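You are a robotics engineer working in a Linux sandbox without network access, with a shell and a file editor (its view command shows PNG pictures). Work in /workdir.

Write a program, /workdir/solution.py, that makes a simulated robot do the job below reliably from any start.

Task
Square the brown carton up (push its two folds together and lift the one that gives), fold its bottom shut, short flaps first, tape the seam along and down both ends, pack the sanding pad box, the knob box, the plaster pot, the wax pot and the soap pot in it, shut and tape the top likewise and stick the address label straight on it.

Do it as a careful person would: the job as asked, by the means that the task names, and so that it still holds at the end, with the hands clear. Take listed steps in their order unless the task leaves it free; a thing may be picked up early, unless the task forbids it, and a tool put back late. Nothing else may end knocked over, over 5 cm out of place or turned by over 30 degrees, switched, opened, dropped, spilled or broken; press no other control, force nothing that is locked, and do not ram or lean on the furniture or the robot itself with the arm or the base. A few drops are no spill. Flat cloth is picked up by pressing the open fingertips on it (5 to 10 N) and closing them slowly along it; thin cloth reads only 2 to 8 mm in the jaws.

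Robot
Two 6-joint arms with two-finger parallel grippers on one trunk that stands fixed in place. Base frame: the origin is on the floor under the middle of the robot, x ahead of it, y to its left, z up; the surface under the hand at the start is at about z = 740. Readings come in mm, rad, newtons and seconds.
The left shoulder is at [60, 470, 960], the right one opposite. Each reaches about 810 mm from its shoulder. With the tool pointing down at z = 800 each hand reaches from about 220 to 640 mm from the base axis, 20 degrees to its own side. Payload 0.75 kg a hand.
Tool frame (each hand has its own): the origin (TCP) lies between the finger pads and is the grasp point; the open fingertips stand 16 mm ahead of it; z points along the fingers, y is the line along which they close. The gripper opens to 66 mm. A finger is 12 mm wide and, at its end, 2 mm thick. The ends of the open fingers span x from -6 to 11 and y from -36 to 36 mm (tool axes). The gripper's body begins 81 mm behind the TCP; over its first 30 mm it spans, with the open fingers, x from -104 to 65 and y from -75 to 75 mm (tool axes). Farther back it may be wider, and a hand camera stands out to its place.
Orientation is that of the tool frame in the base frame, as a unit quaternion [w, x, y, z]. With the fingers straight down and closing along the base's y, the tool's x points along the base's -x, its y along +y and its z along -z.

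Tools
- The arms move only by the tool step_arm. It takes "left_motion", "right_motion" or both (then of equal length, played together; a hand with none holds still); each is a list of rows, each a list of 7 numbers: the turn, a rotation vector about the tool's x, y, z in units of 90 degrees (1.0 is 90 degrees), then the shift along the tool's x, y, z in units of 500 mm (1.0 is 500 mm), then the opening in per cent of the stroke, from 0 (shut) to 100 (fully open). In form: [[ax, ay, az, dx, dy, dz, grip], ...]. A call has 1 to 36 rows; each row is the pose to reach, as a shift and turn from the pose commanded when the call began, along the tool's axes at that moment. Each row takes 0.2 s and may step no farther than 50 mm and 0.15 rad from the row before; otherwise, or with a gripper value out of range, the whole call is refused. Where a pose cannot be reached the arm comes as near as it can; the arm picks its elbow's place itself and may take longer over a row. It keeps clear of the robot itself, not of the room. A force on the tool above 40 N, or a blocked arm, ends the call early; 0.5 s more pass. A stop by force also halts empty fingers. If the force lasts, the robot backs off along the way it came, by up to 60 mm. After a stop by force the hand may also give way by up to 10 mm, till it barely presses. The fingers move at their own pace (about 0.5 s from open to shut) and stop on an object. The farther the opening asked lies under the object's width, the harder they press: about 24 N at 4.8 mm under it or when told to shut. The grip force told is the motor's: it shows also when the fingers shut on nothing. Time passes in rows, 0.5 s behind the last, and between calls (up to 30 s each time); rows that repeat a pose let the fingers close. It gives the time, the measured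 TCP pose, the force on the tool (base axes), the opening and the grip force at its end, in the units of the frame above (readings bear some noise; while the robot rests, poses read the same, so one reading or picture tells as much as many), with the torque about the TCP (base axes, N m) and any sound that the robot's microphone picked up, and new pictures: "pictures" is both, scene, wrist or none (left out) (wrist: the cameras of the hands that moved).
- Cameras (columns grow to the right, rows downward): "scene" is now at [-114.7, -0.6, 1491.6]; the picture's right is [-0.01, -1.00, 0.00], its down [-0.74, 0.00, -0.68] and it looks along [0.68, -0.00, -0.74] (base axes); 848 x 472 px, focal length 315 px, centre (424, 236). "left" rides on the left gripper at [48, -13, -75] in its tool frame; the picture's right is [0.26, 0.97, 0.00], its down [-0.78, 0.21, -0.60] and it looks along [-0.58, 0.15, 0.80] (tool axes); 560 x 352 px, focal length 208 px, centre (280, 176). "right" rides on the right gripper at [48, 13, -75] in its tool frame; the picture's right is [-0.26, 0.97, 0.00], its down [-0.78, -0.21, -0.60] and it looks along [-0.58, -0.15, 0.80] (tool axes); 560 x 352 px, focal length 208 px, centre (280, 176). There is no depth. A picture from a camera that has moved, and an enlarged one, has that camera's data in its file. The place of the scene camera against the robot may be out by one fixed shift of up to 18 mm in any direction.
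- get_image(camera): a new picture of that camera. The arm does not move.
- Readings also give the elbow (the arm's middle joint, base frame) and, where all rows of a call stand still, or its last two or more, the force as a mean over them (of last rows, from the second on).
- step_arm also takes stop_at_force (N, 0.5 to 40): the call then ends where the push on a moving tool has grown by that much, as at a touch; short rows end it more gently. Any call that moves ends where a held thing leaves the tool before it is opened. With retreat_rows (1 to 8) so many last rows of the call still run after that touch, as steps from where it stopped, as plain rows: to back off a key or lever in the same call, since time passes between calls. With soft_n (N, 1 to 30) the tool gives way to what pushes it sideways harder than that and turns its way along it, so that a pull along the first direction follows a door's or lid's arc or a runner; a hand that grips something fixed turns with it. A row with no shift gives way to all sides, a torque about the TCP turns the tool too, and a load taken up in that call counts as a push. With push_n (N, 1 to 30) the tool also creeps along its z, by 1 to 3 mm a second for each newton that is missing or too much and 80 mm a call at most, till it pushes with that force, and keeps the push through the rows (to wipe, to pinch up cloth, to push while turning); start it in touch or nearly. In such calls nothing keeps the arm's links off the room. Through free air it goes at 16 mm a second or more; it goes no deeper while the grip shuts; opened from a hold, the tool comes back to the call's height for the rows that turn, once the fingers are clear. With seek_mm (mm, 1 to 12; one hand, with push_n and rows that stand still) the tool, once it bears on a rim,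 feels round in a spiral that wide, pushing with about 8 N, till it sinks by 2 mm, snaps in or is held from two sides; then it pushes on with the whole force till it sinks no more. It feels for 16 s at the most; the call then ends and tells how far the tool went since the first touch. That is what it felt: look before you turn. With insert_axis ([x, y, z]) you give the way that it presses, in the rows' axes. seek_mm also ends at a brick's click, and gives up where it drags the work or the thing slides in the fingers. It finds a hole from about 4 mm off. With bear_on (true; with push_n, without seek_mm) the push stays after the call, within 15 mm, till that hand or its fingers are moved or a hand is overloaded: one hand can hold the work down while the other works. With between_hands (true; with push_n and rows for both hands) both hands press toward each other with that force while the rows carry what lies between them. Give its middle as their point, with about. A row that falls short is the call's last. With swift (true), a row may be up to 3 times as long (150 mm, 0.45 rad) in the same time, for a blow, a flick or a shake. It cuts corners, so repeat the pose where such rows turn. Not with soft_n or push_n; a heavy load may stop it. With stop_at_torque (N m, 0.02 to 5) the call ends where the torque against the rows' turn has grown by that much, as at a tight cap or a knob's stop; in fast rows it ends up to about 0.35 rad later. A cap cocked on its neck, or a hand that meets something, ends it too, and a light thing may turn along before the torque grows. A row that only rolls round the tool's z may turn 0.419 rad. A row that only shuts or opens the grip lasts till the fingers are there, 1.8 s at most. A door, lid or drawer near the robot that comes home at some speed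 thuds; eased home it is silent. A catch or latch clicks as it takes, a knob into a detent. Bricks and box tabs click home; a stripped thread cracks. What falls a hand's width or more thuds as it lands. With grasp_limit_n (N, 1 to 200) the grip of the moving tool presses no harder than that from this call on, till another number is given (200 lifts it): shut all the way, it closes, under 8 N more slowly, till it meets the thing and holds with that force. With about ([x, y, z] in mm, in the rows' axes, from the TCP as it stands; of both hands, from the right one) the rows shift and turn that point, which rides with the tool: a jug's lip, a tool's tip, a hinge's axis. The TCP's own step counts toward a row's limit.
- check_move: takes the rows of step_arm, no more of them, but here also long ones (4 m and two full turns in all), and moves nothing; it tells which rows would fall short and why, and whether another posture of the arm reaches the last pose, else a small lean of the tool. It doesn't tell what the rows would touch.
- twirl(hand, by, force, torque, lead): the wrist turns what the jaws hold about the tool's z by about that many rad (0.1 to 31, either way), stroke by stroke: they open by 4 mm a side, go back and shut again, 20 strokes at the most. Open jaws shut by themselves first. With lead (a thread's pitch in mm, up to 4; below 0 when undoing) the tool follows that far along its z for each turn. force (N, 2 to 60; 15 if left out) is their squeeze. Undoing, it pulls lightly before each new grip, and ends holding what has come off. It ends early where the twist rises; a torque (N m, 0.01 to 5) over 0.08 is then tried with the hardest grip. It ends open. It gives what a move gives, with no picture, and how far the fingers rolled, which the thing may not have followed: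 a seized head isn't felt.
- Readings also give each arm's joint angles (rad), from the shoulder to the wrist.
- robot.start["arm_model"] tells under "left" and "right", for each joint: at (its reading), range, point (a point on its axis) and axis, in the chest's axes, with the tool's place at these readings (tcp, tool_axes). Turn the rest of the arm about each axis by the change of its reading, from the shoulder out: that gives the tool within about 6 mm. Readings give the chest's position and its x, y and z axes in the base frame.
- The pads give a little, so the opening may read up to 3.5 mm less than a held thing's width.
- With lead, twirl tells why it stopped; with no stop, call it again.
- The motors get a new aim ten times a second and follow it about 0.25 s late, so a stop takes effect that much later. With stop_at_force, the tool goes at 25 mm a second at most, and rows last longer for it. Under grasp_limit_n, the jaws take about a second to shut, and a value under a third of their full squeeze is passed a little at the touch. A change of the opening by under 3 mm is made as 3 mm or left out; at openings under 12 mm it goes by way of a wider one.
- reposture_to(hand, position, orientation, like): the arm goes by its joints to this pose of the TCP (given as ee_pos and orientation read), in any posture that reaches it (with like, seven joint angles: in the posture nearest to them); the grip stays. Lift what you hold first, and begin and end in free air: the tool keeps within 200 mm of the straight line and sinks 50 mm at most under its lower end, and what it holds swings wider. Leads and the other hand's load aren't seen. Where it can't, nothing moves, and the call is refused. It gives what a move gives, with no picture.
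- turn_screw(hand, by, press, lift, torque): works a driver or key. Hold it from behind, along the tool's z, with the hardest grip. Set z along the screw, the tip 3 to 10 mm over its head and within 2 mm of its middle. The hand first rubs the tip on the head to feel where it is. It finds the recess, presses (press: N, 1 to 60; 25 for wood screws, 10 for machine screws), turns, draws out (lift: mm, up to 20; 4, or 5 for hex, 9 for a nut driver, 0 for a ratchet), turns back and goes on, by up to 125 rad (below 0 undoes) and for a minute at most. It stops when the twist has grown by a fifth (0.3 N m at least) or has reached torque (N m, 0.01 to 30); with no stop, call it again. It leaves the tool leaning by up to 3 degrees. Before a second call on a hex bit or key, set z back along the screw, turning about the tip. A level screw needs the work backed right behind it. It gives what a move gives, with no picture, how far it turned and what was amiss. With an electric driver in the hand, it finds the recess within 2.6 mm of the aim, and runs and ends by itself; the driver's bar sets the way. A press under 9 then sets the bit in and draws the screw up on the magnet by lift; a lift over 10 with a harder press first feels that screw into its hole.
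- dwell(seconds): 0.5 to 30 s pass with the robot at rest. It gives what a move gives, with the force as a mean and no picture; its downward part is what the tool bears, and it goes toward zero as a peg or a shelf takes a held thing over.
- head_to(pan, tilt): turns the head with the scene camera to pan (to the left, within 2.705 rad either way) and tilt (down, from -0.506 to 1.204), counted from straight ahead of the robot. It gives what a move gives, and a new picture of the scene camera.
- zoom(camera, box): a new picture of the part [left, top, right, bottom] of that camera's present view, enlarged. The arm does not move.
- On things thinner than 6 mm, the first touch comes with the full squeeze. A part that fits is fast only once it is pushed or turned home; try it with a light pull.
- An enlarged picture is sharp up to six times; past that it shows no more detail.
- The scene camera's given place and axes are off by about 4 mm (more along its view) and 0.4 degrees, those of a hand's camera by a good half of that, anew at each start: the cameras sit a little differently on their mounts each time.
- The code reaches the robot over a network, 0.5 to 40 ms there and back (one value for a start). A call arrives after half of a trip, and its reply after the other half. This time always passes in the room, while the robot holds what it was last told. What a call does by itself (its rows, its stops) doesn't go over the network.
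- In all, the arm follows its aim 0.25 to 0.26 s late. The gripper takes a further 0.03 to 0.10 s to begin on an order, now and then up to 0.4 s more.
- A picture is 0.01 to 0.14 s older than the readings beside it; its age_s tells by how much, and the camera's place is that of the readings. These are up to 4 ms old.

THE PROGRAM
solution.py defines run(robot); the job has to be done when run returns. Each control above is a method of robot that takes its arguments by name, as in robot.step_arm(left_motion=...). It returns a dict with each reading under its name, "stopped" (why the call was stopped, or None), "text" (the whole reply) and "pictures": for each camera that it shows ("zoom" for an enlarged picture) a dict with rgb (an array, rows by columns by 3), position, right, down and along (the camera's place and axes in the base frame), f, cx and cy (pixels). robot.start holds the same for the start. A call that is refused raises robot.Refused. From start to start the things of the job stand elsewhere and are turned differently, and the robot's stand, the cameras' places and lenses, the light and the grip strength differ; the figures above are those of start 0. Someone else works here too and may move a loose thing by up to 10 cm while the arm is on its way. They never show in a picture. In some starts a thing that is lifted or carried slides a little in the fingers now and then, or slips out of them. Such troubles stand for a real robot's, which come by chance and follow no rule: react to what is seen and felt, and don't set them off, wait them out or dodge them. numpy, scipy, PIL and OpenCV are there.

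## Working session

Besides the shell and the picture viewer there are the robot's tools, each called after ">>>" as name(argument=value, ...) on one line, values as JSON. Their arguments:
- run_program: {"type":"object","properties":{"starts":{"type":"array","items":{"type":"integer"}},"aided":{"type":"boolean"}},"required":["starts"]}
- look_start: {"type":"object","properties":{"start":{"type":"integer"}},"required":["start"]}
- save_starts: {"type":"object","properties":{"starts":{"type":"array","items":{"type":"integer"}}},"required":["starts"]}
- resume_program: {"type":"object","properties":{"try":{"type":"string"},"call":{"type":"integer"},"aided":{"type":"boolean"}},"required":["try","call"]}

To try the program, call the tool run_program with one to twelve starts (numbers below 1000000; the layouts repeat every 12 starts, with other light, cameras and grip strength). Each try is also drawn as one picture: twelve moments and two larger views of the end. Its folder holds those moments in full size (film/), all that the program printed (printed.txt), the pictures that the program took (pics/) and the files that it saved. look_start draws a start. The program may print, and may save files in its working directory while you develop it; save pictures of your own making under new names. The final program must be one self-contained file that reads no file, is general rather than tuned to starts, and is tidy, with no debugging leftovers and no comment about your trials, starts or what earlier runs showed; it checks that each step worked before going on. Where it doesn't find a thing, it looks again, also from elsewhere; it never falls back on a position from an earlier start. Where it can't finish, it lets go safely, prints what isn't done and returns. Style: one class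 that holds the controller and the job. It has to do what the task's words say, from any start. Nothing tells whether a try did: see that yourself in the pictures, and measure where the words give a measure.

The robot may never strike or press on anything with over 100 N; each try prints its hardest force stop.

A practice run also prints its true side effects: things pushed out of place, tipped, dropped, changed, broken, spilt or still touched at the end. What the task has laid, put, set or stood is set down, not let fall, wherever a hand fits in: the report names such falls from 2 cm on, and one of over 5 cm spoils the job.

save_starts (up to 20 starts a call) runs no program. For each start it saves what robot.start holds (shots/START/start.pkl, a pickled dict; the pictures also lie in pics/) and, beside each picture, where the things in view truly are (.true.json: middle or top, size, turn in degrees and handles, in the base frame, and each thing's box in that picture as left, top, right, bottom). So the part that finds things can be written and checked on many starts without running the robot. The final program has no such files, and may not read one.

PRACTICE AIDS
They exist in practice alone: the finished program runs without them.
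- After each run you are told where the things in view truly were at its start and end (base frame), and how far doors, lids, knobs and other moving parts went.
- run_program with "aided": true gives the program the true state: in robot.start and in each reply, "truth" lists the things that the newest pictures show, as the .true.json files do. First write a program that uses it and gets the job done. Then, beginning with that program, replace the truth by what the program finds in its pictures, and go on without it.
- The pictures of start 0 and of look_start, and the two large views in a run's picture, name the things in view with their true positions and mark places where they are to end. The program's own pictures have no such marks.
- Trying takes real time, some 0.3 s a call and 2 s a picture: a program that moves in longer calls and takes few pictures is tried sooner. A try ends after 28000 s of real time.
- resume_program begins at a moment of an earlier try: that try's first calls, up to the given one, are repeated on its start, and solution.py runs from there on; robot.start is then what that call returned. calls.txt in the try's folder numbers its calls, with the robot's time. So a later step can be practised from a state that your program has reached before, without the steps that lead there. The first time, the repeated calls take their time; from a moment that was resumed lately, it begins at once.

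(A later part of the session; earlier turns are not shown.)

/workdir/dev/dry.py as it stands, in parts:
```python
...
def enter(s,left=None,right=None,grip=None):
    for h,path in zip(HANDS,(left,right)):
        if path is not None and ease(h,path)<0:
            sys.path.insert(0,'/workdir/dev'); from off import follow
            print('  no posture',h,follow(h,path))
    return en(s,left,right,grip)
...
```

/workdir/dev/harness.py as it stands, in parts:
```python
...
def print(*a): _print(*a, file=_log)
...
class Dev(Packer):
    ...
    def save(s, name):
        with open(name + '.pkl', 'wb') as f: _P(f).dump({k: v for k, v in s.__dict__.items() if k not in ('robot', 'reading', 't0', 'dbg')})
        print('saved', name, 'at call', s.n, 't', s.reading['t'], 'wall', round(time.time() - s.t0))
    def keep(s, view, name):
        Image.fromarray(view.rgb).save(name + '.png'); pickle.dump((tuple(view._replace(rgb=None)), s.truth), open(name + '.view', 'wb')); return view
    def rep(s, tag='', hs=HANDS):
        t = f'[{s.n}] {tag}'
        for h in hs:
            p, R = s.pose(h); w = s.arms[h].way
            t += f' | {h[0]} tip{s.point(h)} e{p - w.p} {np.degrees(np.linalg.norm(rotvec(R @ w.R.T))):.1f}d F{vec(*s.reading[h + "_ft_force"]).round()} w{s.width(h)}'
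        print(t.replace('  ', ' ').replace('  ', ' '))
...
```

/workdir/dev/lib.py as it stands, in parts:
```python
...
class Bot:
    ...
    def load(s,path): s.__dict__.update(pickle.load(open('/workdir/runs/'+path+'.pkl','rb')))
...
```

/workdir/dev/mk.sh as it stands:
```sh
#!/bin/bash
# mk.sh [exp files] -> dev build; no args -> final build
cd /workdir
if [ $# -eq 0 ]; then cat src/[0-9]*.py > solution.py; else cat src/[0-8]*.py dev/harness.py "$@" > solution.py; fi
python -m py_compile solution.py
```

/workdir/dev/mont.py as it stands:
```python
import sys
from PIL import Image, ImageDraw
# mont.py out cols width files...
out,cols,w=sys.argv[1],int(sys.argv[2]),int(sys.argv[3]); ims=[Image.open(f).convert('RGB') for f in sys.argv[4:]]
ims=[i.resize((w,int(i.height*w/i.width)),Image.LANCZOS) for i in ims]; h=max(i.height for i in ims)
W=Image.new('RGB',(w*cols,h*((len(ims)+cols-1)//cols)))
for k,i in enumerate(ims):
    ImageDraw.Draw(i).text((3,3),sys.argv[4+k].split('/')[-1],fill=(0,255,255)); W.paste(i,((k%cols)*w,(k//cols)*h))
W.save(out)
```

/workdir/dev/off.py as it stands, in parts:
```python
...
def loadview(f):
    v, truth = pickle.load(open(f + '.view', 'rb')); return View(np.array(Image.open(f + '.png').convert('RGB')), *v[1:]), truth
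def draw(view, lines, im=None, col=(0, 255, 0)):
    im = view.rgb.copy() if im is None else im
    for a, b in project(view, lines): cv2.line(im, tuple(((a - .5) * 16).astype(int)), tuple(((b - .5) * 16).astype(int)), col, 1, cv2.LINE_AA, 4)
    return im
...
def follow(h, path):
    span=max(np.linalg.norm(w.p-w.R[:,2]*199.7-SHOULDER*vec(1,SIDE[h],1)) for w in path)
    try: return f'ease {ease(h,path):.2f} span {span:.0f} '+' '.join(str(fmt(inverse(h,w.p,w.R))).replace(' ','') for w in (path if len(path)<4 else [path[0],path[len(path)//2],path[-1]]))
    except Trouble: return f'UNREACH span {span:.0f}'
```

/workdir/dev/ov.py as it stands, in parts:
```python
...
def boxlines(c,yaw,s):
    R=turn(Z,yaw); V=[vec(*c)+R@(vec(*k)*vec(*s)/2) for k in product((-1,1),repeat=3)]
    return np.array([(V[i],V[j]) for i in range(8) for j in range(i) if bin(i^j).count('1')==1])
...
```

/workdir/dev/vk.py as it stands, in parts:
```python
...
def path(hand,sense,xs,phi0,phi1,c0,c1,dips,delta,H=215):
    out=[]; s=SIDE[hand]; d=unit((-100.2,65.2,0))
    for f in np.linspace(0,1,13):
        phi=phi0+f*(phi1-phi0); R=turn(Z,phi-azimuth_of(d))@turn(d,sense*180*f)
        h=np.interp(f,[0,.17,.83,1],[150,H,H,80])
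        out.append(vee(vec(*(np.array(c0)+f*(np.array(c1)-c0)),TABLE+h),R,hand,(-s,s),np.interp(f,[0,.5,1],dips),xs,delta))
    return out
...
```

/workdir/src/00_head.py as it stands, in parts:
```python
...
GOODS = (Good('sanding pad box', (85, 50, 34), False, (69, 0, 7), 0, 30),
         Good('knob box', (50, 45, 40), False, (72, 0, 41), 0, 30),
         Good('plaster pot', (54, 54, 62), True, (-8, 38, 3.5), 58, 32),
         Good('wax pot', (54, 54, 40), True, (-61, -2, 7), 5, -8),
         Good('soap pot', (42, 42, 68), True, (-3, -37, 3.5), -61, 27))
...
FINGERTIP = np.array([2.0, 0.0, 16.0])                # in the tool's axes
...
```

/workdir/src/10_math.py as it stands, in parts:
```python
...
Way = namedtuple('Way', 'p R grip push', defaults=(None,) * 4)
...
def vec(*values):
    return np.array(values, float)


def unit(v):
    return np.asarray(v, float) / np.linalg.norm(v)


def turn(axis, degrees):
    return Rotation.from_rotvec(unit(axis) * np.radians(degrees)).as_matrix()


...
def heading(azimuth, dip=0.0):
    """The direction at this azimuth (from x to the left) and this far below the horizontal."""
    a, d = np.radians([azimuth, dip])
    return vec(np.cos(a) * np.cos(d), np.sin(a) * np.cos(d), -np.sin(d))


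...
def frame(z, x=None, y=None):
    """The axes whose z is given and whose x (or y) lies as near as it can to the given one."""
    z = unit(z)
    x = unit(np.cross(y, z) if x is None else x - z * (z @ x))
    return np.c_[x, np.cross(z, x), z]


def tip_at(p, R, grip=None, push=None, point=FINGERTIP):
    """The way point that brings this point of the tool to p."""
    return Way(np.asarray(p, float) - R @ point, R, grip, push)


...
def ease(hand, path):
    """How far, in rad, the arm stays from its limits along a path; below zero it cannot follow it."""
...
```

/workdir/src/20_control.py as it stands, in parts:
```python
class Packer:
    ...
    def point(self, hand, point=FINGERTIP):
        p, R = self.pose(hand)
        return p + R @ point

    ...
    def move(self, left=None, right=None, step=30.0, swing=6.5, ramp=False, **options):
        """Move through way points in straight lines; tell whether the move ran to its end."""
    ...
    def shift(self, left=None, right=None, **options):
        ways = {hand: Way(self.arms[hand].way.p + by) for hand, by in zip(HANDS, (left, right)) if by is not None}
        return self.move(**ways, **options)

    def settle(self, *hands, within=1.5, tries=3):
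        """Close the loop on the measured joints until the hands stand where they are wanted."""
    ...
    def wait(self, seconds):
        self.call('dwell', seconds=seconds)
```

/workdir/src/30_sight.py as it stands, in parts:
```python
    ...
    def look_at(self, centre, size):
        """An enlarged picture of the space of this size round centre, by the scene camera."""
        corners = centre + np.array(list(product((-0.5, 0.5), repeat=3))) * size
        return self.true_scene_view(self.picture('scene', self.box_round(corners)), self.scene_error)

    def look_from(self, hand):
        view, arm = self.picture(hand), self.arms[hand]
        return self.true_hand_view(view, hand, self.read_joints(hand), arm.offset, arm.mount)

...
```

>>> resume_program(try="049_start6", call=201, aided=true)

```text
start 6: the program ran to its end; ended at 349 s after 16 calls; force stops 0; side effects: none; picture: runs/051_start6/film.png
truly, at the start (base frame, mm): brown carton middle [435.0, 80.0, 742.0], turned -90.0 degrees; sanding pad box middle [567.0, 392.0, 766.0], turned 114.0 degrees; brown carton inside top [390.0, 80.0, 828.0], turned -90.0 degrees; knob box middle [665.0, 388.0, 769.0], turned 114.0 degrees; plaster pot middle [502.0, 317.0, 780.0], turned 114.0 degrees; wax pot middle [630.0, 466.0, 769.0], turned 114.0 degrees; soap pot middle [467.0, 396.0, 783.0], turned 114.0 degrees; address label middle [439.0, -445.0, 815.0], turned -90.0 degrees; brown carton back bottom flap middle [341.0, -90.0, 752.0], turned to 0.0 degrees (shut 90.0, open 0.0); brown carton back wall middle [435.0, -90.0, 752.0], turned to 178.0 degrees (shut 90.0, open 0.0); brown carton front bottom flap middle [341.0, 80.0, 742.0], turned to 0.0 degrees (shut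 90.0, open 0.0); brown carton left bottom flap middle [345.0, 115.0, 749.0], turned to 0.0 degrees (shut 90.0, open 0.0); brown carton back top flap middle [529.0, -90.0, 752.0], turned to 0.0 degrees (shut 90.0, open 0.0); brown carton left wall middle [435.0, 115.0, 749.0], turned to 2.0 degrees (shut 90.0, open 0.0); brown carton front top flap middle [529.0, 80.0, 742.0], turned to 0.0 degrees (shut 90.0, open 0.0); brown carton left top flap middle [525.0, 115.0, 749.0], turned to 0.0 degrees (shut 90.0, open 0.0)
truly, at the end (base frame, mm): brown carton middle [464.0, 40.0, 793.0], turned -42.0 degrees; sanding pad box middle [567.0, 392.0, 766.0], turned 114.0 degrees; brown carton inside top [406.0, -25.0, 748.0], turned -42.0 degrees; knob box middle [665.0, 388.0, 769.0], turned 114.0 degrees; plaster pot middle [502.0, 317.0, 780.0], turned 114.0 degrees; wax pot middle [630.0, 466.0, 769.0], turned 114.0 degrees; soap pot middle [467.0, 396.0, 783.0], turned 114.0 degrees; address label middle [439.0, -445.0, 815.0], turned -90.0 degrees; goods board middle [567.0, 392.0, 744.0], turned 114.0 degrees; label feeder middle [465.0, -445.0, 777.0], turned -90.0 degrees; carton leaflet middle [775.0, -5.0, 873.0], turned -90.0 degrees; brown carton front top flap middle [464.0, 39.0, 887.0], turned to 0.9 degrees (shut 90.0, open 0.0); brown carton front bottom flap middle [436.0, 8.0, 742.0], turned to 89.9 degrees (shut 90.0, open 0.0)
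truly, parts that move: brown carton back bottom flap turns from 90 (shut) to 0 (open) degrees: 0 at the start, 0 to 0 on the way, 0 at the end; brown carton back wall turns from 90 (shut) to 0 (open) degrees: 178 at the start, 178 to 178 on the way, 178 at the end; brown carton front bottom flap turns from 90 (shut) to 0 (open) degrees: 0 at the start, 0 to 89.9 on the way, 89.9 at the end; brown carton left bottom flap turns from 90 (shut) to 0 (open) degrees: 0 at the start, 0 to 0 on the way, 0 at the end; brown carton back top flap turns from 90 (shut) to 0 (open) degrees: 0 at the start, 0 to 0 on the way, 0 at the end; brown carton left wall turns from 90 (shut) to 0 (open) degrees: 2 at the start, 2 to 2 on the way, 2 at the end; brown carton front top flap turns from 90 (shut) to 0 (open) degrees: 0 at the start, 0 to 0.9 on the way, 0.9 at the end; brown carton left top flap turns from 90 (shut) to 0 (open) degrees: 0 at the start, 0 to 0 on the way, 0 at the end
```

```bash
cd /workdir; r=$(ls -d runs/*|tail -1); cat $r/log.txt; rm -f tmp/m.png; python dev/mont.py tmp/m.png 3 520 $r/w?.png $r/s?.png
```

```text
Way(p=array([664. , 391.4, 782.9]), R=array([[-0.4,  0.9,  0.2],
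       [ 0.8,  0.4, -0.5],
       [-0.5,  0. , -0.9]]), grip=None, push=None)
[203] above | l tip[666.5 379.6 848.7] e[-0. -5.9 5.6] 1.0d F[ 3. -0. 3.] w65.9
[206] settled | l tip[666.5 386.6 839.6] e[ 0. 0.9 -3.3] 0.2d F[ 2. 1. -2.] w65.9
[-3.3 -3.4 -5.6 -4.4 -6.5  2.2]
[207] 0 | l tip[666.9 386.3 828.6] e[0.2 0.6 0.6] 0.5d F[ 2. -0. 2.] w65.9
[ -1.3  52.1  53.6  30.7  64.7 -78.2] [ -1.3  52.5  52.9  30.5  65.4 -78. ]
[208] 1 | l tip[667.4 385.8 814.1] e[0.8 0.1 1. ] 0.4d F[1. 0. 1.] w65.9
[ -1.3  53.5  53.7  31.1  63.5 -79. ] [ -1.3  53.7  53.6  30.9  63.8 -79. ]
[209] 2 | l tip[667.9 386. 800.3] e[1.3 0.4 2.3] 0.6d F[2. 0. 2.] w65.9
[ -1.3  54.6  54.2  31.6  62.  -80. ] [ -1.3  55.   54.   31.4  62.3 -80. ]
      carton [464.0, 40.0, 793.0] yaw -42.0 tilt 90 ft:1
[212] 3 | l tip[667.8 386.1 784.7] e[1.2 0.4 1.7] 0.4d F[ 1. -0. 1.] w65.9
[ -1.3  56.2  54.2  32.   60.7 -81. ] [ -1.3  56.4  54.3  31.9  60.9 -81. ]
      carton [464.0, 40.0, 793.0] yaw -42.0 tilt 90 ft:1
[215] 4 | l tip[666.1 385.9 766.8] e[-0.3 0.3 -1.2] 0.4d F[-4. -1. 2.] w65.9
[ -1.3  58.1  54.2  32.4  59.7 -81.8] [ -1.3  57.9  54.3  32.3  59.6 -82. ]
      carton [464.0, 40.0, 793.0] yaw -42.0 tilt 90 fb:90 ft:1
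```

View /workdir/tmp/m.png

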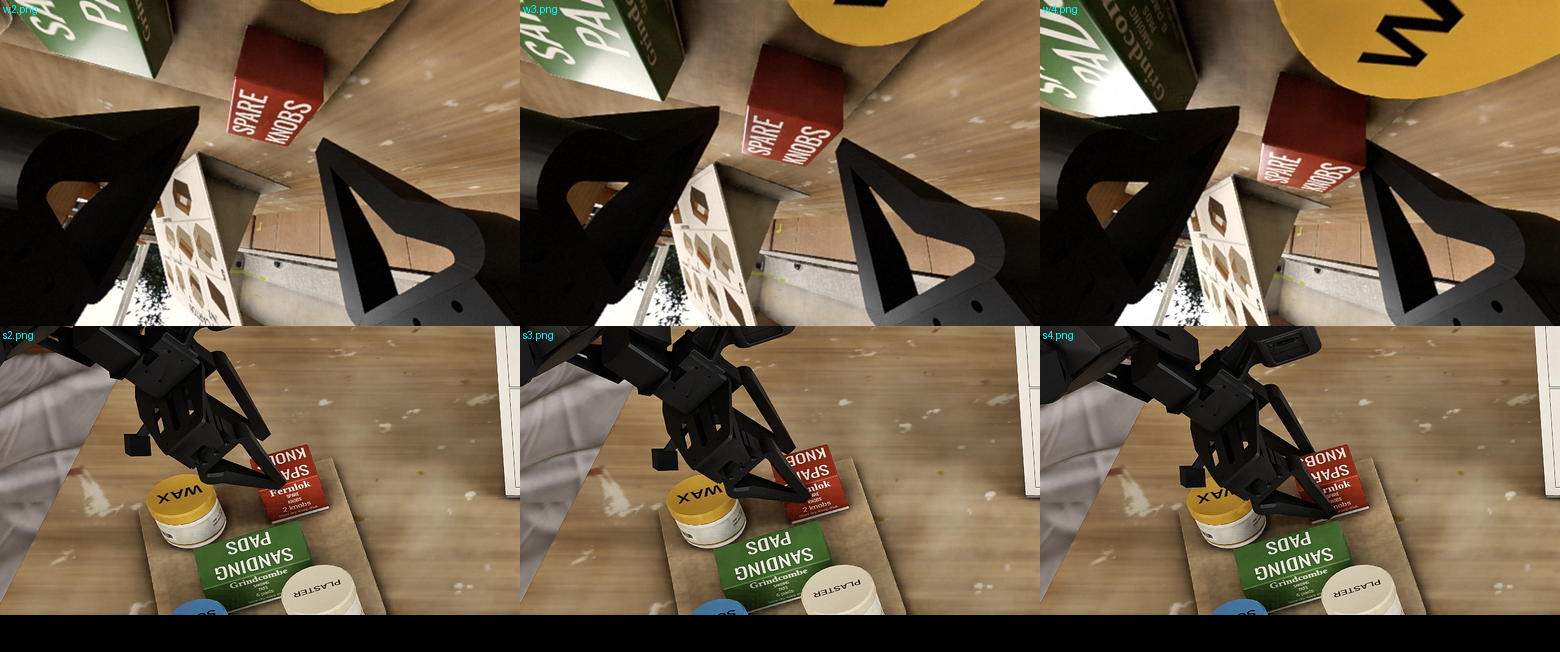

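```bash
cd /workdir; cat > dev/ov2.py <<'EOF'
import sys; sys.path.insert(0,'/workdir/dev'); from ov import *
import pickle
class U(pickle.Unpickler):
    def persistent_load(s,i): return globals()[i[0]](*i[1])
st=U(open('runs/049_start6/up.pkl','rb')).load(); print(st['arms']['left'].mount*[1,1,1,1e3,1e3,1e3], st['arms']['right'].mount*[1,1,1,1e3,1e3,1e3],st['scene_error']*[1,1,1,1e3,1e3,1e3])
R=frame(heading(-66,60),x=-heading(-66))
for i,(f,tip) in enumerate((('w2',(667.9,386,800.3)),('w4',(666.1,385.9,766.8)))):
    v,t=loadview('runs/051_start6/'+f); v=v._replace(rgb=cv2.resize(v.rgb,None,fx=3,fy=3,interpolation=cv2.INTER_CUBIC),f=v.f*3,centre=v.centre*3); im=v.rgb.copy()
    g=GOODS[1]; draw(v,boxlines(vec(*t[g.name]['centre'])+vec(1.5,-2.3,0),t[g.name]['yaw'],g.size),im)
    p=vec(*tip)-R@FINGERTIP
    print((v.origin-p)@R, R.T@v.axes)
    draw(v,np.array([[p+R@vec(x,s*33,16) for x in (-4,8)] for s in (-1,1)]),im,(255,0,255))
    Image.fromarray(im[50:650,500:1300]).save(f'tmp/o{i}.png')
v,t=loadview('runs/051_start6/s4'); im=v.rgb.copy()
for g in GOODS: draw(v,boxlines(vec(*t[g.name]['centre'])+vec(1.5,-2.3,0),t[g.name]['yaw'],g.size),im)
draw(v,np.array([[p+R@vec(x,s*33,16) for x in (-4,8)] for s in (-1,1)]),im,(255,0,255)); Image.fromarray(im[100:,150:700]).save('tmp/o2.png')
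EOF
python dev/ov2.py; python dev/mont.py tmp/m.png 3 600 tmp/o[012].png
```

```text
[ 2.9 -0.7 -3.4  1.9  0.9 -1.1] [ 3.4  4.  -2.9 -2.  -0.1 -1.1] [-6.6 -2.6  6.8 -6.4 15.  -8.5]
[ 51.5 -13.8 -78.1] [[ 0.3 -0.8 -0.6]
 [ 1.   0.2  0.2]
 [-0.  -0.6  0.8]]
[ 50.9 -12.6 -78.4] [[ 0.3 -0.8 -0.6]
 [ 1.   0.2  0.2]
 [ 0.  -0.6  0.8]]
```

View /workdir/tmp/m.png

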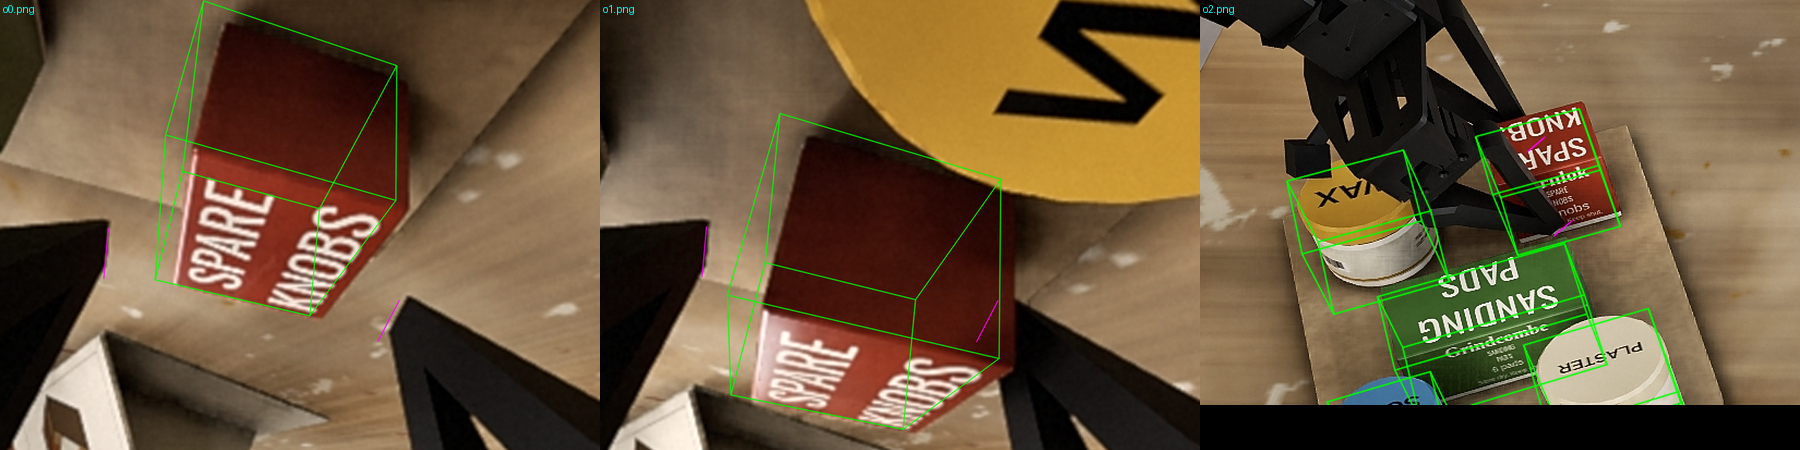

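```bash
cd /workdir; ls shots/0 shots/0/pics; cat > dev/lay.py <<'EOF'
import sys; sys.path.insert(0,'/workdir/dev'); from off import *
ims=[]
for s in range(12):
    T={}
    for f in glob.glob(f'shots/{s}/pics/*.true.json'):
        d=json.load(open(f)); 
        for t in (d if isinstance(d,list) else d['things']): T[t['name']]=t
    if s==0: print(list(T))
    im=np.full((330,640,3),255,np.uint8); px=lambda p:(int(320-p[1]*.5),int(430-p[0]*.5))
    def poly(c,yaw,pts,col): R=turn(Z,yaw); cv2.polylines(im,[np.array([px(vec(*c)+R@vec(*p,0)) for p in pts])],True,col,1)
    rect=lambda a,b:[(-a/2,-b/2),(a/2,-b/2),(a/2,b/2),(-a/2,b/2)]
    c=T['brown carton']; poly(c['centre'],c['yaw'],[(-120,-131),(291,-135),(291,135),(-120,131)],(150,80,0)); poly(c['centre'],c['yaw'],[(-235,-58),(-120,-58),(-120,-8),(-235,-8)],(0,0,255)); poly(c['centre'],c['yaw'],[(291,-50),(340,-50),(340,-16),(291,-16)],(0,0,255))
    for n,t in T.items():
        if 'carton' in n and 'leaflet' not in n: continue
        if 'gun' in n:
            poly(t['centre'],t['yaw'],[(38+53*np.cos(a),9.5+53*np.sin(a)) for a in np.arange(20)*.314],(255,100,0)); poly(t['centre'],t['yaw'],[(-153,-30),(150,-60),(150,-40),(-153,-8)],(255,0,0)); continue
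        poly(t['centre'],t['yaw'],rect(*t['size'][:2]),(0,120,0))
    cv2.line(im,(0,307),(640,307),(0,0,0)); cv2.putText(im,f"{s} {c['centre'][:2]} {c['yaw']}",(5,15),0,.5,(0,0,0)); ims.append(im)
Image.fromarray(np.vstack([np.hstack(ims[i:i+3]) for i in range(0,12,3)])).save('tmp/m.png')
EOF
python dev/lay.py
```

```text
shots/0:
pics
start.pkl

shots/0/pics:
000_left.json
000_left.png
000_left.true.json
000_right.json
000_right.png
000_right.true.json
000_scene.json
000_scene.png
000_scene.true.json
['brown carton', 'sanding pad box', 'brown carton inside', 'knob box', 'plaster pot', 'wax pot', 'soap pot', 'address label', 'brown carton front bottom flap', 'brown carton left bottom flap', 'brown carton left wall', 'brown carton back bottom flap', 'brown carton back wall', 'brown carton left top flap', 'brown carton front top flap', 'brown carton back top flap']Traceback (most recent call last):
  File "/workdir/dev/lay.py", line 12, in <module>
    c=T['brown carton']; poly(c['centre'],c['yaw'],[(-120,-131),(291,-135),(291,135),(-120,131)],(150,80,0)); poly(c['centre'],c['yaw'],[(-235,-58),(-120,-58),(-120,-8),(-235,-8)],(0,0,255)); poly(c['centre'],c['yaw'],[(291,-50),(340,-50),(340,-16),(291,-16)],(0,0,255))
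      ~^^^^^^^^^^^^^^^^
KeyError: 'brown carton'
```

View /workdir/tmp/m.png

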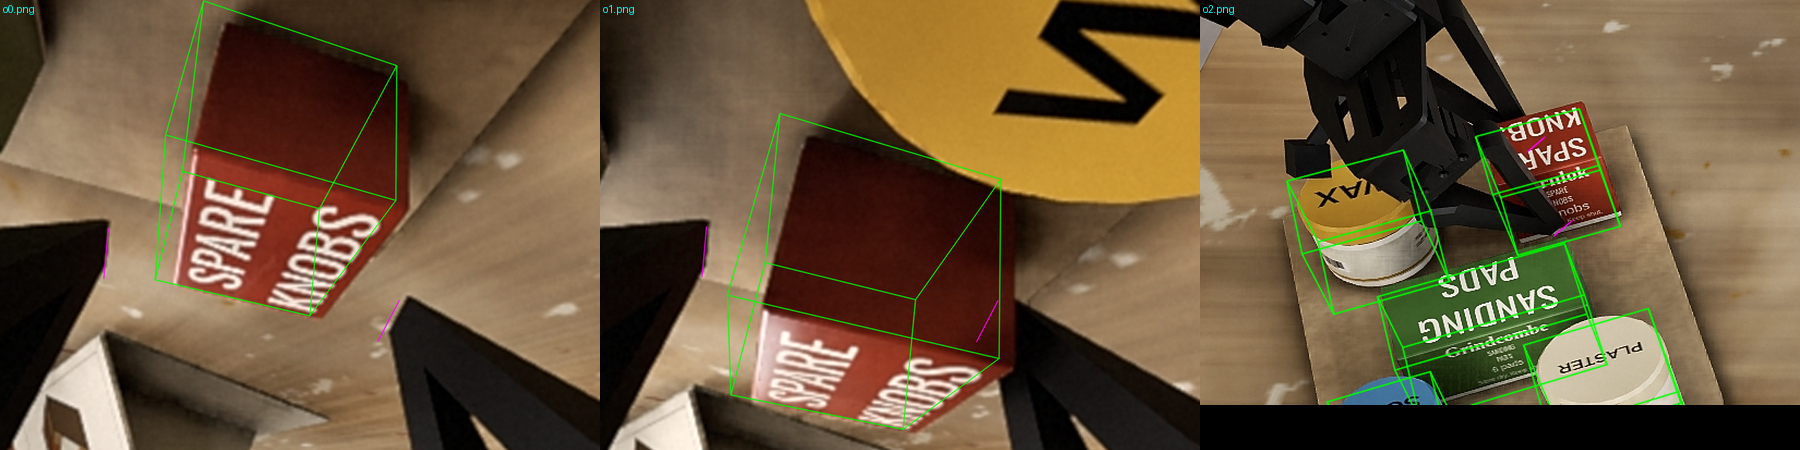

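```bash
cd /workdir; ls runs/024_start6 runs/024_start4; ls tmp | head -80; python - <<'EOF'
import sys; sys.path.insert(0,'/workdir/dev'); from off import *
v,t=loadview('runs/024_start6/label'); print(t['address label'], t.get('label feeder'), t.get('carton leaflet'))
EOF
python dev/mont.py tmp/m.png 2 800 runs/024_start{4,6}/{label,goods}.png
```

```text
runs/024_start4:
cal.pk
cal.pkl
calls.txt
film
film.png
goods.png
goods.view
gun.png
gun.view
label.png
label.view
log.txt
pairs.pk
pics
printed.txt
s0.png
s0.view
solution.py

runs/024_start6:
cal.pk
cal.pkl
calls.txt
film
film.png
goods.png
goods.view
gun.png
gun.view
label.png
label.view
log.txt
pairs.pk
pics
printed.txt
s0.png
s0.view
solution.py
55_fold_036.py
a.png
b.png
cal.pkl
log.txt
m.png
m0.png
m1.png
m2.png
o0.png
o1.png
o2.png
ortho.png
{'name': 'address label', 'centre': [439.0, -445.0, 815.0], 'size': [76.0, 114.0, 0.0], 'yaw': -90.0, 'tilt': 0, 'foot_top_z': [814.0, 816.0]} {'name': 'label feeder', 'centre': [465.0, -445.0, 777.0], 'size': [120.0, 118.0, 75.0], 'yaw': -90.0, 'tilt': 0, 'foot_top_z': [740.0, 815.0]} None
```

View /workdir/tmp/m.png

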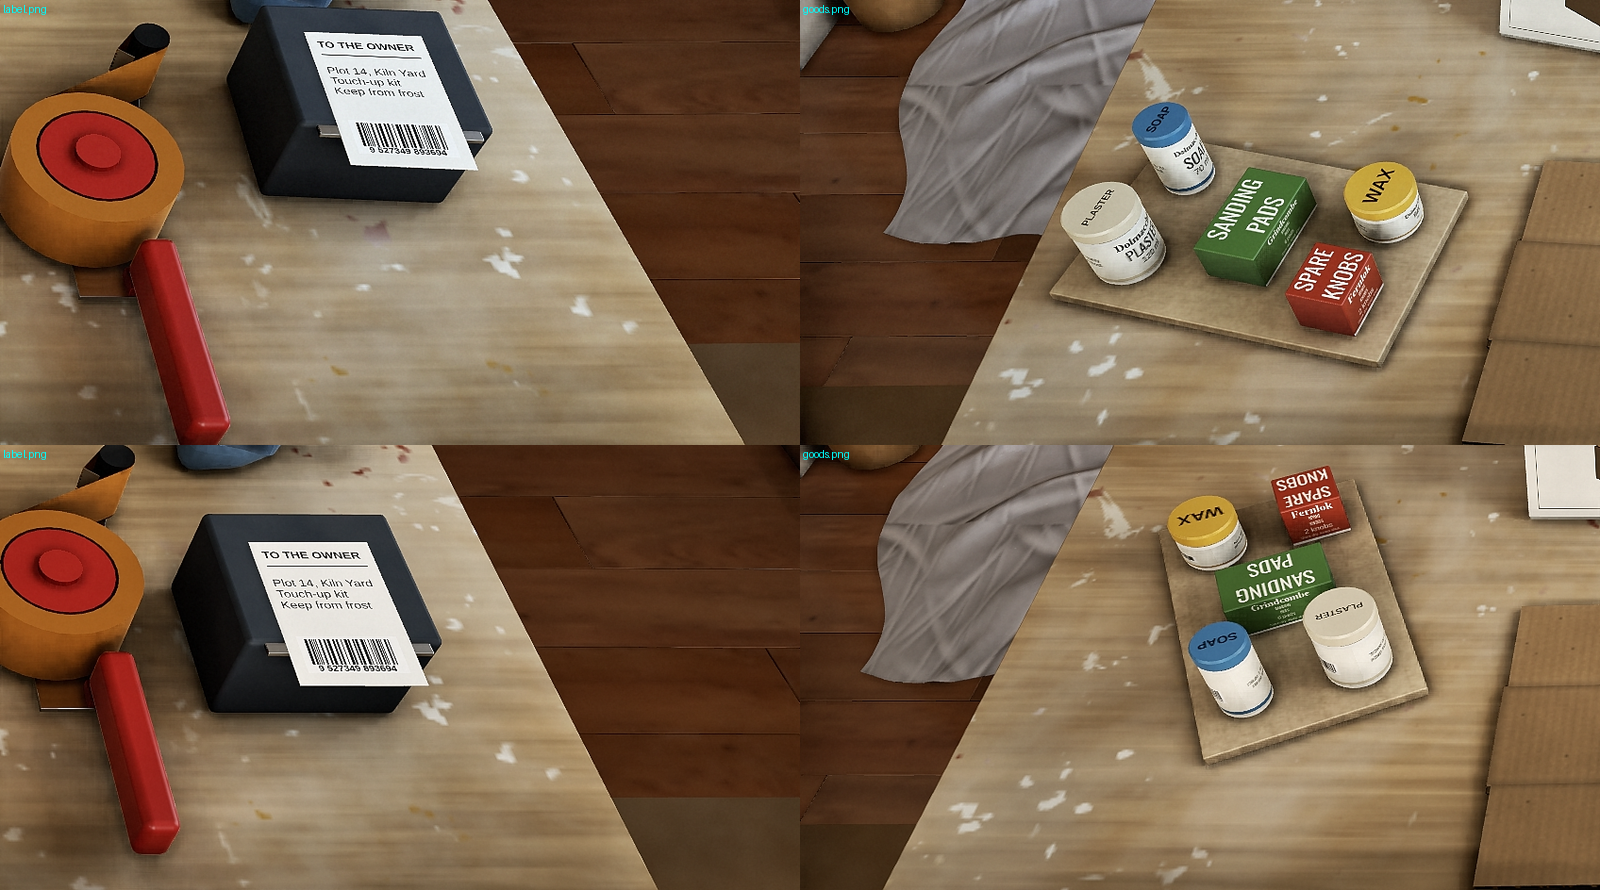

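```bash
cd /workdir; cat > dev/lk.py <<'EOF'
import sys; sys.path.insert(0,'/workdir/dev'); from off import *
def grip(lab,rel,dip,ys,across,back=0):
    a,wd=lab.R[:,0],lab.R[:,1]; z=lab.R@heading(rel,dip); y=unit(np.cross(z,wd))*ys
    return tip_at(lab.p-43*a+across*wd-back*z,frame(z,y=y))
for rel,dip in product((-60,-45,-30,0,45,75),(20,35,50)):
  for ys in (1,-1):
    across=-np.sign(rel)*24
    e=[ease('right',[grip(Way(vec(x,y,815),turn(Z,yaw)),rel,dip,ys,across,b) for b in (35,0)]) for x,y,yaw in ((330,-440,-9),(330,-505,8),(330,-505,-9),(410,-470,0),(494,-440,8),(494,-505,-9))]
    o=[]
    for flip,w in product((0,180),(-42,42)):
        R=turn(Z,-40); g=grip(Way(vec(410,-30,845)+w*R[:,1],turn(Z,-40+flip)),rel,dip,ys,across); o.append(ease('right',[g,g]))
    if min(e[3:])>0 and max(o)>0:
        g=grip(Way(vec(330,-470,815),turn(Z,0)),rel,dip,ys,across); print(rel,dip,ys,np.round(e,1),np.round(o,1),follow('right',[g,g])[:50])
EOF
python dev/lk.py
```

```text
-60 20 1 [0.6 0.3 0.6 0.6 0.5 0.4] [-1.  -1.   0.6  0.5] ease 0.54 span 244 [58,31,144,-60,73,-126] [58,31,
-60 20 -1 [0.6 0.3 0.6 0.6 0.5 0.5] [-1.  -1.   0.6  0.5] ease 0.56 span 248 [58,31,143,-61,73,54] [58,31,14
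-60 35 -1 [0.7 0.3 0.5 0.7 0.7 0.6] [-1.  -1.   0.5  0.5] ease 0.48 span 228 [52,18,147,-60,62,29] [52,18,14
-60 50 -1 [0.6 0.3 0.5 0.7 0.7 0.8] [-1.  -1.   0.4  0.5] ease 0.44 span 216 [43,6,149,-55,50,5] [43,6,149,-
-45 20 1 [0.6 0.2 0.4 0.5 0.6 0.6] [-1.  -1.   0.5  0.4] ease 0.38 span 198 [64,30,153,-73,69,-105] [64,30,
-45 20 -1 [0.6 0.2 0.4 0.5 0.6 0.6] [-1.  -1.   0.5  0.4] ease 0.39 span 202 [63,31,152,-73,69,74] [63,31,15
-45 35 1 [0.5 0.1 0.3 0.5 0.3 0.3] [-1.  -1.   0.7  0.5] ease 0.32 span 180 [56,14,157,-74,57,-130] [56,14,
-45 35 -1 [0.5 0.1 0.4 0.5 0.7 0.7] [-1.  -1.   0.7  0.5] ease 0.33 span 184 [56,15,156,-73,57,50] [56,15,15
-45 50 -1 [0.5 0.2 0.3 0.5 0.5 0.6] [-1.  -1.   0.6  0.5] ease 0.32 span 180 [44,2,157,-67,44,21] [44,2,157,
-30 20 1 [0.4 0.  0.2 0.3 0.5 0.6] [-1.  -1.   0.4  0.2] ease 0.22 span 151 [68,33,162,-88,69,-84] [68,33,1
-30 20 -1 [0.4 0.  0.3 0.3 0.5 0.6] [-1.  -1.   0.4  0.2] ease 0.23 span 155 [68,33,162,-88,69,95] [68,33,16
-30 35 1 [ 0.4 -0.1  0.2  0.3  0.5  0.6] [-1.  -1.   0.5  0.3] ease 0.16 span 134 [56,13,166,-93,55,-110] [56,13,
-30 35 -1 [ 0.4 -0.1  0.2  0.3  0.5  0.6] [-1.  -1.   0.6  0.3] ease 0.17 span 138 [57,13,165,-92,55,70] [57,13,16
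-30 50 -1 [0.4 0.  0.2 0.4 0.3 0.4] [-1.  -1.   0.6  0.4] ease 0.19 span 145 [42,-3,164,-84,38,35] [42,-3,16
45 20 1 [0.2 0.6 0.4 0.5 0.6 0.6] [ 0.5  0.4 -1.  -1. ] ease 0.39 span 202 [-63,31,152,73,69,-74] [-63,31,
45 20 -1 [0.2 0.6 0.4 0.5 0.6 0.6] [ 0.5  0.3 -1.  -1. ] ease 0.38 span 198 [-64,30,153,73,69,105] [-64,30,
45 35 1 [0.1 0.5 0.3 0.5 0.7 0.7] [ 0.6  0.4 -1.  -1. ] ease 0.33 span 184 [-56,15,156,73,57,-50] [-56,15,
45 35 -1 [0.1 0.5 0.3 0.5 0.3 0.3] [ 0.6  0.4 -1.  -1. ] ease 0.32 span 180 [-56,14,157,74,57,130] [-56,14,
45 50 1 [0.2 0.5 0.3 0.5 0.6 0.5] [ 0.7  0.5 -1.  -1. ] ease 0.32 span 180 [-44,2,157,67,44,-21] [-44,2,15
75 20 1 [0.5 0.5 0.6 0.5 0.4 0.5] [ 0.6  0.5 -1.  -1. ] ease 0.59 span 291 [-51,33,134,51,78,-27] [-51,33,
75 35 1 [0.4 0.7 0.6 0.7 0.5 0.6] [ 0.4  0.3 -1.  -1. ] ease 0.63 span 268 [-47,21,139,49,67,-6] [-47,21,1
75 50 1 [0.4 0.7 0.6 0.8 0.7 0.7] [ 0.2  0.3 -1.  -1. ] ease 0.56 span 250 [-40,10,143,45,56,11] [-40,10,1
75 50 -1 [0.1 0.  0.1 0.2 0.4 0.4] [ 0.2  0.3 -1.  -1. ] ease 0.06 span 248 [-39,9,143,45,56,-169] [-39,9,1
```

```bash
cd /workdir; cat > dev/e1.py <<'EOF'
def run(robot):
    b=Dev(robot,'044_start6/back'); OBST['carton']=((391,-51),-35,(247,177,186),0); OBST['gun']=((470,-290),0,(130,160,56),1)
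    lab=Way(vec(440.5,-447,815),turn(Z,0))
    def grip(lab,g,back=0,d=(0,0,0),rel=75,dip=12):
        z=lab.R@heading(rel,dip); return tip_at(lab.p+lab.R@(vec(-47,-22,0)+d)-back*z,frame(z,y=-Z*Y_),g)
    def S(n):
        b.rep(n,['right'])
        if DRY: return
        b.keep(b.look_at(b.point('right')+vec(35,15,0),(140,140,90)),'s'+n); b.keep(b.look_from('right'),'w'+n); print('     ',b.truth['address label'])
    Y_=max((1,-1),key=lambda s:ease('right',[tip_at(lab.p,frame(heading(75,12),y=-Z*s))]*2)); print(Y_)
    b.enter(right=[grip(lab,50.,60,(0,0,110))],grip=50.); b.move(right=grip(lab,50.,45)); b.settle('right'); S('0')
    b.move(right=grip(lab,50.),step=10); b.settle('right'); S('1')
    b.move(right=Way(grip=0.)); S('2'); b.save('grip')
    for i,d in enumerate(((-10,0,5),(-30,0,15),(-50,0,40),(-60,0,100))):
        b.move(right=grip(lab,0.,0,d),step=6); S(str(3+i))
    b.save('label')
EOF
dev/mk.sh dev/e1.py; python dev/dry.py
```

```text
1
dry ok t 16 calls 8 {'left': [-30, -35, 130, 0, 85, 0], 'right': [-43, 19, 133, 60, 92, 115]}
```

>>> resume_program(try="044_start6", call=172, aided=true)

```text
start 6: the program ran to its end; ended at 309 s after 25 calls; force stops 0; side effects: parcel label is still touched; picture: runs/052_start6/film.png
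truly, at the start (base frame, mm): brown carton middle [435.0, 80.0, 742.0], turned -90.0 degrees; sanding pad box middle [567.0, 392.0, 766.0], turned 114.0 degrees; brown carton inside top [390.0, 80.0, 828.0], turned -90.0 degrees; knob box middle [665.0, 388.0, 769.0], turned 114.0 degrees; plaster pot middle [502.0, 317.0, 780.0], turned 114.0 degrees; wax pot middle [630.0, 466.0, 769.0], turned 114.0 degrees; soap pot middle [467.0, 396.0, 783.0], turned 114.0 degrees; address label middle [439.0, -445.0, 815.0], turned -90.0 degrees; brown carton back bottom flap middle [341.0, -90.0, 752.0], turned to 0.0 degrees (shut 90.0, open 0.0); brown carton back wall middle [435.0, -90.0, 752.0], turned to 178.0 degrees (shut 90.0, open 0.0); brown carton front bottom flap middle [341.0, 80.0, 742.0], turned to 0.0 degrees (shut 90.0, open 0.0); brown carton left bottom flap middle [345.0, 115.0, 749.0], turned to 0.0 degrees (shut 90.0, open 0.0); brown carton back top flap middle [529.0, -90.0, 752.0], turned to 0.0 degrees (shut 90.0, open 0.0); brown carton left wall middle [435.0, 115.0, 749.0], turned to 2.0 degrees (shut 90.0, open 0.0); brown carton front top flap middle [529.0, 80.0, 742.0], turned to 0.0 degrees (shut 90.0, open 0.0); brown carton left top flap middle [525.0, 115.0, 749.0], turned to 0.0 degrees (shut 90.0, open 0.0)
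truly, at the end (base frame, mm): brown carton middle [338.0, -118.0, 876.0], turned -35.0 degrees; sanding pad box middle [567.0, 392.0, 766.0], turned 114.0 degrees; brown carton inside top [388.0, -47.0, 921.0], turned -35.0 degrees; knob box middle [665.0, 388.0, 769.0], turned 114.0 degrees; plaster pot middle [502.0, 317.0, 780.0], turned 114.0 degrees; wax pot middle [630.0, 466.0, 769.0], turned 114.0 degrees; soap pot middle [467.0, 396.0, 783.0], turned 114.0 degrees; address label middle [376.0, -452.0, 896.0], turned -89.0 degrees; label feeder middle [465.0, -445.0, 777.0], turned -90.0 degrees; red tape gun middle [462.0, -301.0, 769.0], turned 1.0 degrees; brown carton front top flap middle [339.0, -118.0, 783.0], turned to 1.1 degrees (shut 90.0, open 0.0); brown carton front bottom flap middle [363.0, -83.0, 927.0], turned to 89.9 degrees (shut 90.0, open 0.0); brown carton right wall middle [490.0, -118.0, 876.0], turned to 87.7 degrees (shut 90.0, open 0.0); brown carton right top flap middle [490.0, -119.0, 787.0], turned to -0.0 degrees (shut 90.0, open 0.0); blue work shorts middle [744.0, -477.0, 773.0], its own corners (two of the hem, then the upper outer ends) [[734.0, -522.0, 741.0], [863.0, -513.0, 741.0], [862.0, -409.0, 746.0], [714.0, -383.0, 742.0]], the middle of its top edge [820.0, -456.0, 741.0], 18% lying open
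truly, parts that move: brown carton back bottom flap turns from 90 (shut) to 0 (open) degrees: 0 at the start, 0 to 0 on the way, 0 at the end; brown carton back wall turns from 90 (shut) to 0 (open) degrees: 178 at the start, 178 to 178 on the way, 178 at the end; brown carton front bottom flap turns from 90 (shut) to 0 (open) degrees: 0 at the start, 0 to 89.9 on the way, 89.9 at the end; brown carton left bottom flap turns from 90 (shut) to 0 (open) degrees: 0 at the start, 0 to 0 on the way, 0 at the end; brown carton back top flap turns from 90 (shut) to 0 (open) degrees: 0 at the start, 0 to 0 on the way, 0 at the end; brown carton left wall turns from 90 (shut) to 0 (open) degrees: 2 at the start, 2 to 2 on the way, 2 at the end; brown carton front top flap turns from 90 (shut) to 0 (open) degrees: 0 at the start, 0 to 1.1 on the way, 1.1 at the end; brown carton left top flap turns from 90 (shut) to 0 (open) degrees: 0 at the start, 0 to 0 on the way, 0 at the end
```

```bash
cd /workdir; r=$(ls -d runs/*|tail -1); cat $r/log.txt; rm -f tmp/m.png; python dev/mont.py tmp/m.png 4 450 $r/s?.png $r/w[0126].png
```

```text
1
[177] 0 | r tip[ 382.6 -511.4 823.2] e[ 0.5 0.1 -1.2] 0.2d F[ 4. -3. -6.] w32.6
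      {'name': 'address label', 'centre': [439.0, -445.0, 815.0], 'size': [76.0, 114.0, 0.0], 'yaw': -90.0, 'tilt': 0, 'foot_top_z': [814.0, 816.0]}
[180] 1 | r tip[ 393.7 -469. 814.5] e[ 0.1 0. -0.5] 0.5d F[ 1. -2. 3.] w32.6
      {'name': 'address label', 'centre': [439.0, -445.0, 815.0], 'size': [76.0, 114.0, 0.0], 'yaw': -90.0, 'tilt': 0, 'foot_top_z': [814.0, 816.0]}
[183] 2 | r tip[ 393.4 -469.1 816.7] e[-0.2 -0.1 1.6] 0.7d F[-0. -2. 5.] w0.0
      {'name': 'address label', 'centre': [439.0, -445.0, 818.0], 'size': [76.0, 114.0, 0.0], 'yaw': -90.0, 'tilt': 0, 'foot_top_z': [815.0, 821.0]}
saved grip at call 185 t 300.1 wall 22
[186] 3 | r tip[ 383.9 -469.4 819.4] e[ 0.4 -0.4 -0.5] 0.2d F[ 4. -2. -4.] w0.0
      {'name': 'address label', 'centre': [429.0, -445.0, 820.0], 'size': [76.0, 114.0, 0.0], 'yaw': -90.0, 'tilt': 3, 'foot_top_z': [815.0, 825.0]}
[189] 4 | r tip[ 364.1 -468.9 830. ] e[0.6 0.2 0. ] 0.3d F[ 2. -2. -5.] w0.0
      {'name': 'address label', 'centre': [409.0, -445.0, 825.0], 'size': [76.0, 114.0, 0.0], 'yaw': -89.0, 'tilt': 12, 'foot_top_z': [815.0, 835.0]}
[192] 5 | r tip[ 344.1 -468.5 855.6] e[0.6 0.5 0.7] 0.4d F[ 3. 0. -5.] w0.0
      {'name': 'address label', 'centre': [387.0, -449.0, 838.0], 'size': [76.0, 114.0, 0.0], 'yaw': -89.0, 'tilt': 25, 'foot_top_z': [815.0, 862.0]}
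[195] 6 | r tip[ 333. -469.5 915.9] e[-0.6 -0.5 1. ] 0.4d F[ 3. -2. -4.] w0.0
      {'name': 'address label', 'centre': [376.0, -452.0, 896.0], 'size': [76.0, 114.0, 0.0], 'yaw': -89.0, 'tilt': 28, 'foot_top_z': [869.0, 923.0]}
saved label at call 197 t 308.4 wall 47
```

View /workdir/tmp/m.png

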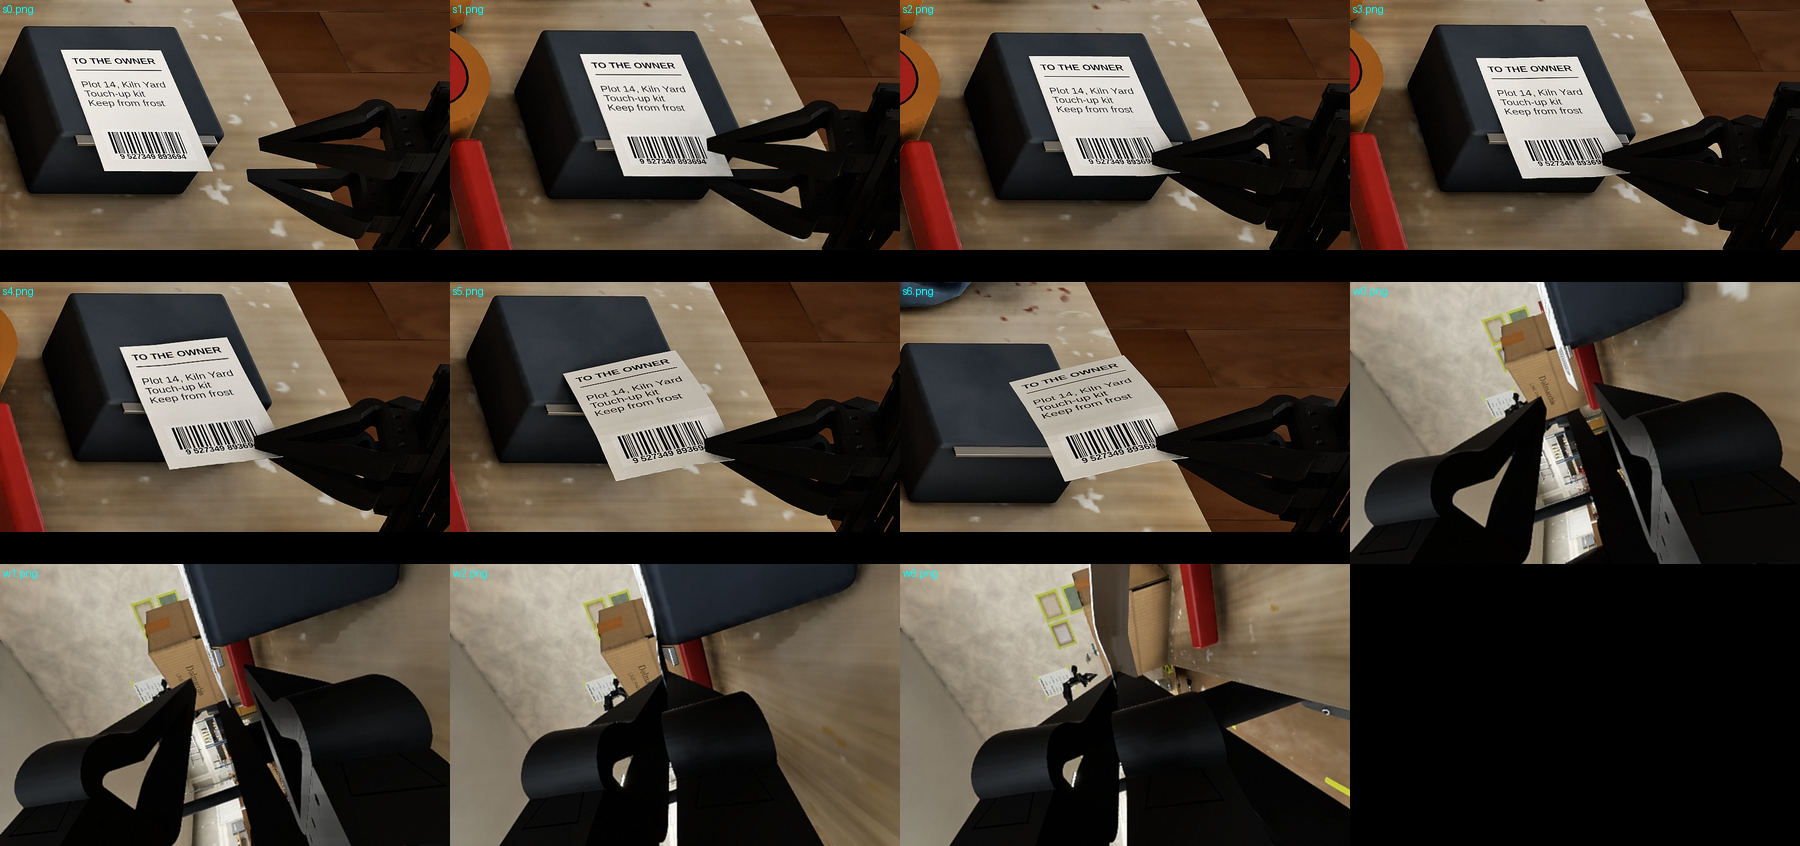

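```bash
cd /workdir; cat > dev/e1.py <<'EOF'
def run(robot):
    b=Dev(robot,'052_start6/label'); OBST['carton']=((391,-51),-35,(247,177,186),0); OBST['gun']=((470,-290),0,(130,160,56),1)
    R=turn(Z,-35); lab=Way(vec(391.5,-50.8,928)-42*R[:,1],R); print(lab.p)
    def grip(g,up,back=0,lift=0,rel=75,dip=12):
        z=heading(rel,dip); return tip_at(lab.p+lab.R@(vec(-47,-22,up)-back*z),lab.R@turn(Y,-lift)@frame(z,y=-Z),g)
    def S(n):
        b.rep(n,['right'])
        if DRY: return
        b.keep(b.look_at(lab.p,(140,140,90)),'s'+n); t=b.truth['address label']; print('     ',(vec(*t['centre'])+vec(1.5,-2.3,0)-lab.p)@R,t['yaw'],t['tilt'],t['foot_top_z'])
    b.shift(right=90*Z); b.enter(right=[grip(0.,90,lift=10,dip=4),grip(0.,10)]); b.move(right=grip(0.,50,lift=10,dip=4)); b.settle('right'); S('0')
    b.move(right=grip(0.,30,lift=10,dip=4),step=6); S('1')
    b.move(right=grip(0.,18,lift=6,dip=6),step=4); S('2')
    b.move(right=grip(0.,8,dip=10),step=4); b.settle('right'); S('3')
    b.wait(1); b.move(right=grip(20.,13,dip=10),ramp=True,step=2); S('4')
    b.move(right=grip(20.,13,15,dip=10),step=5); S('5')
    b.move(right=grip(20.,13,45,dip=10),step=5); S('6'); b.save('laid')
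EOF
dev/mk.sh dev/e1.py; python dev/dry.py
```

```text
[367.4 -85.2 928. ]
dry ok t 22 calls 10 {'left': [-30, -35, 130, 0, 85, 0], 'right': [76, 7, 145, -137, 58, 71]}
```

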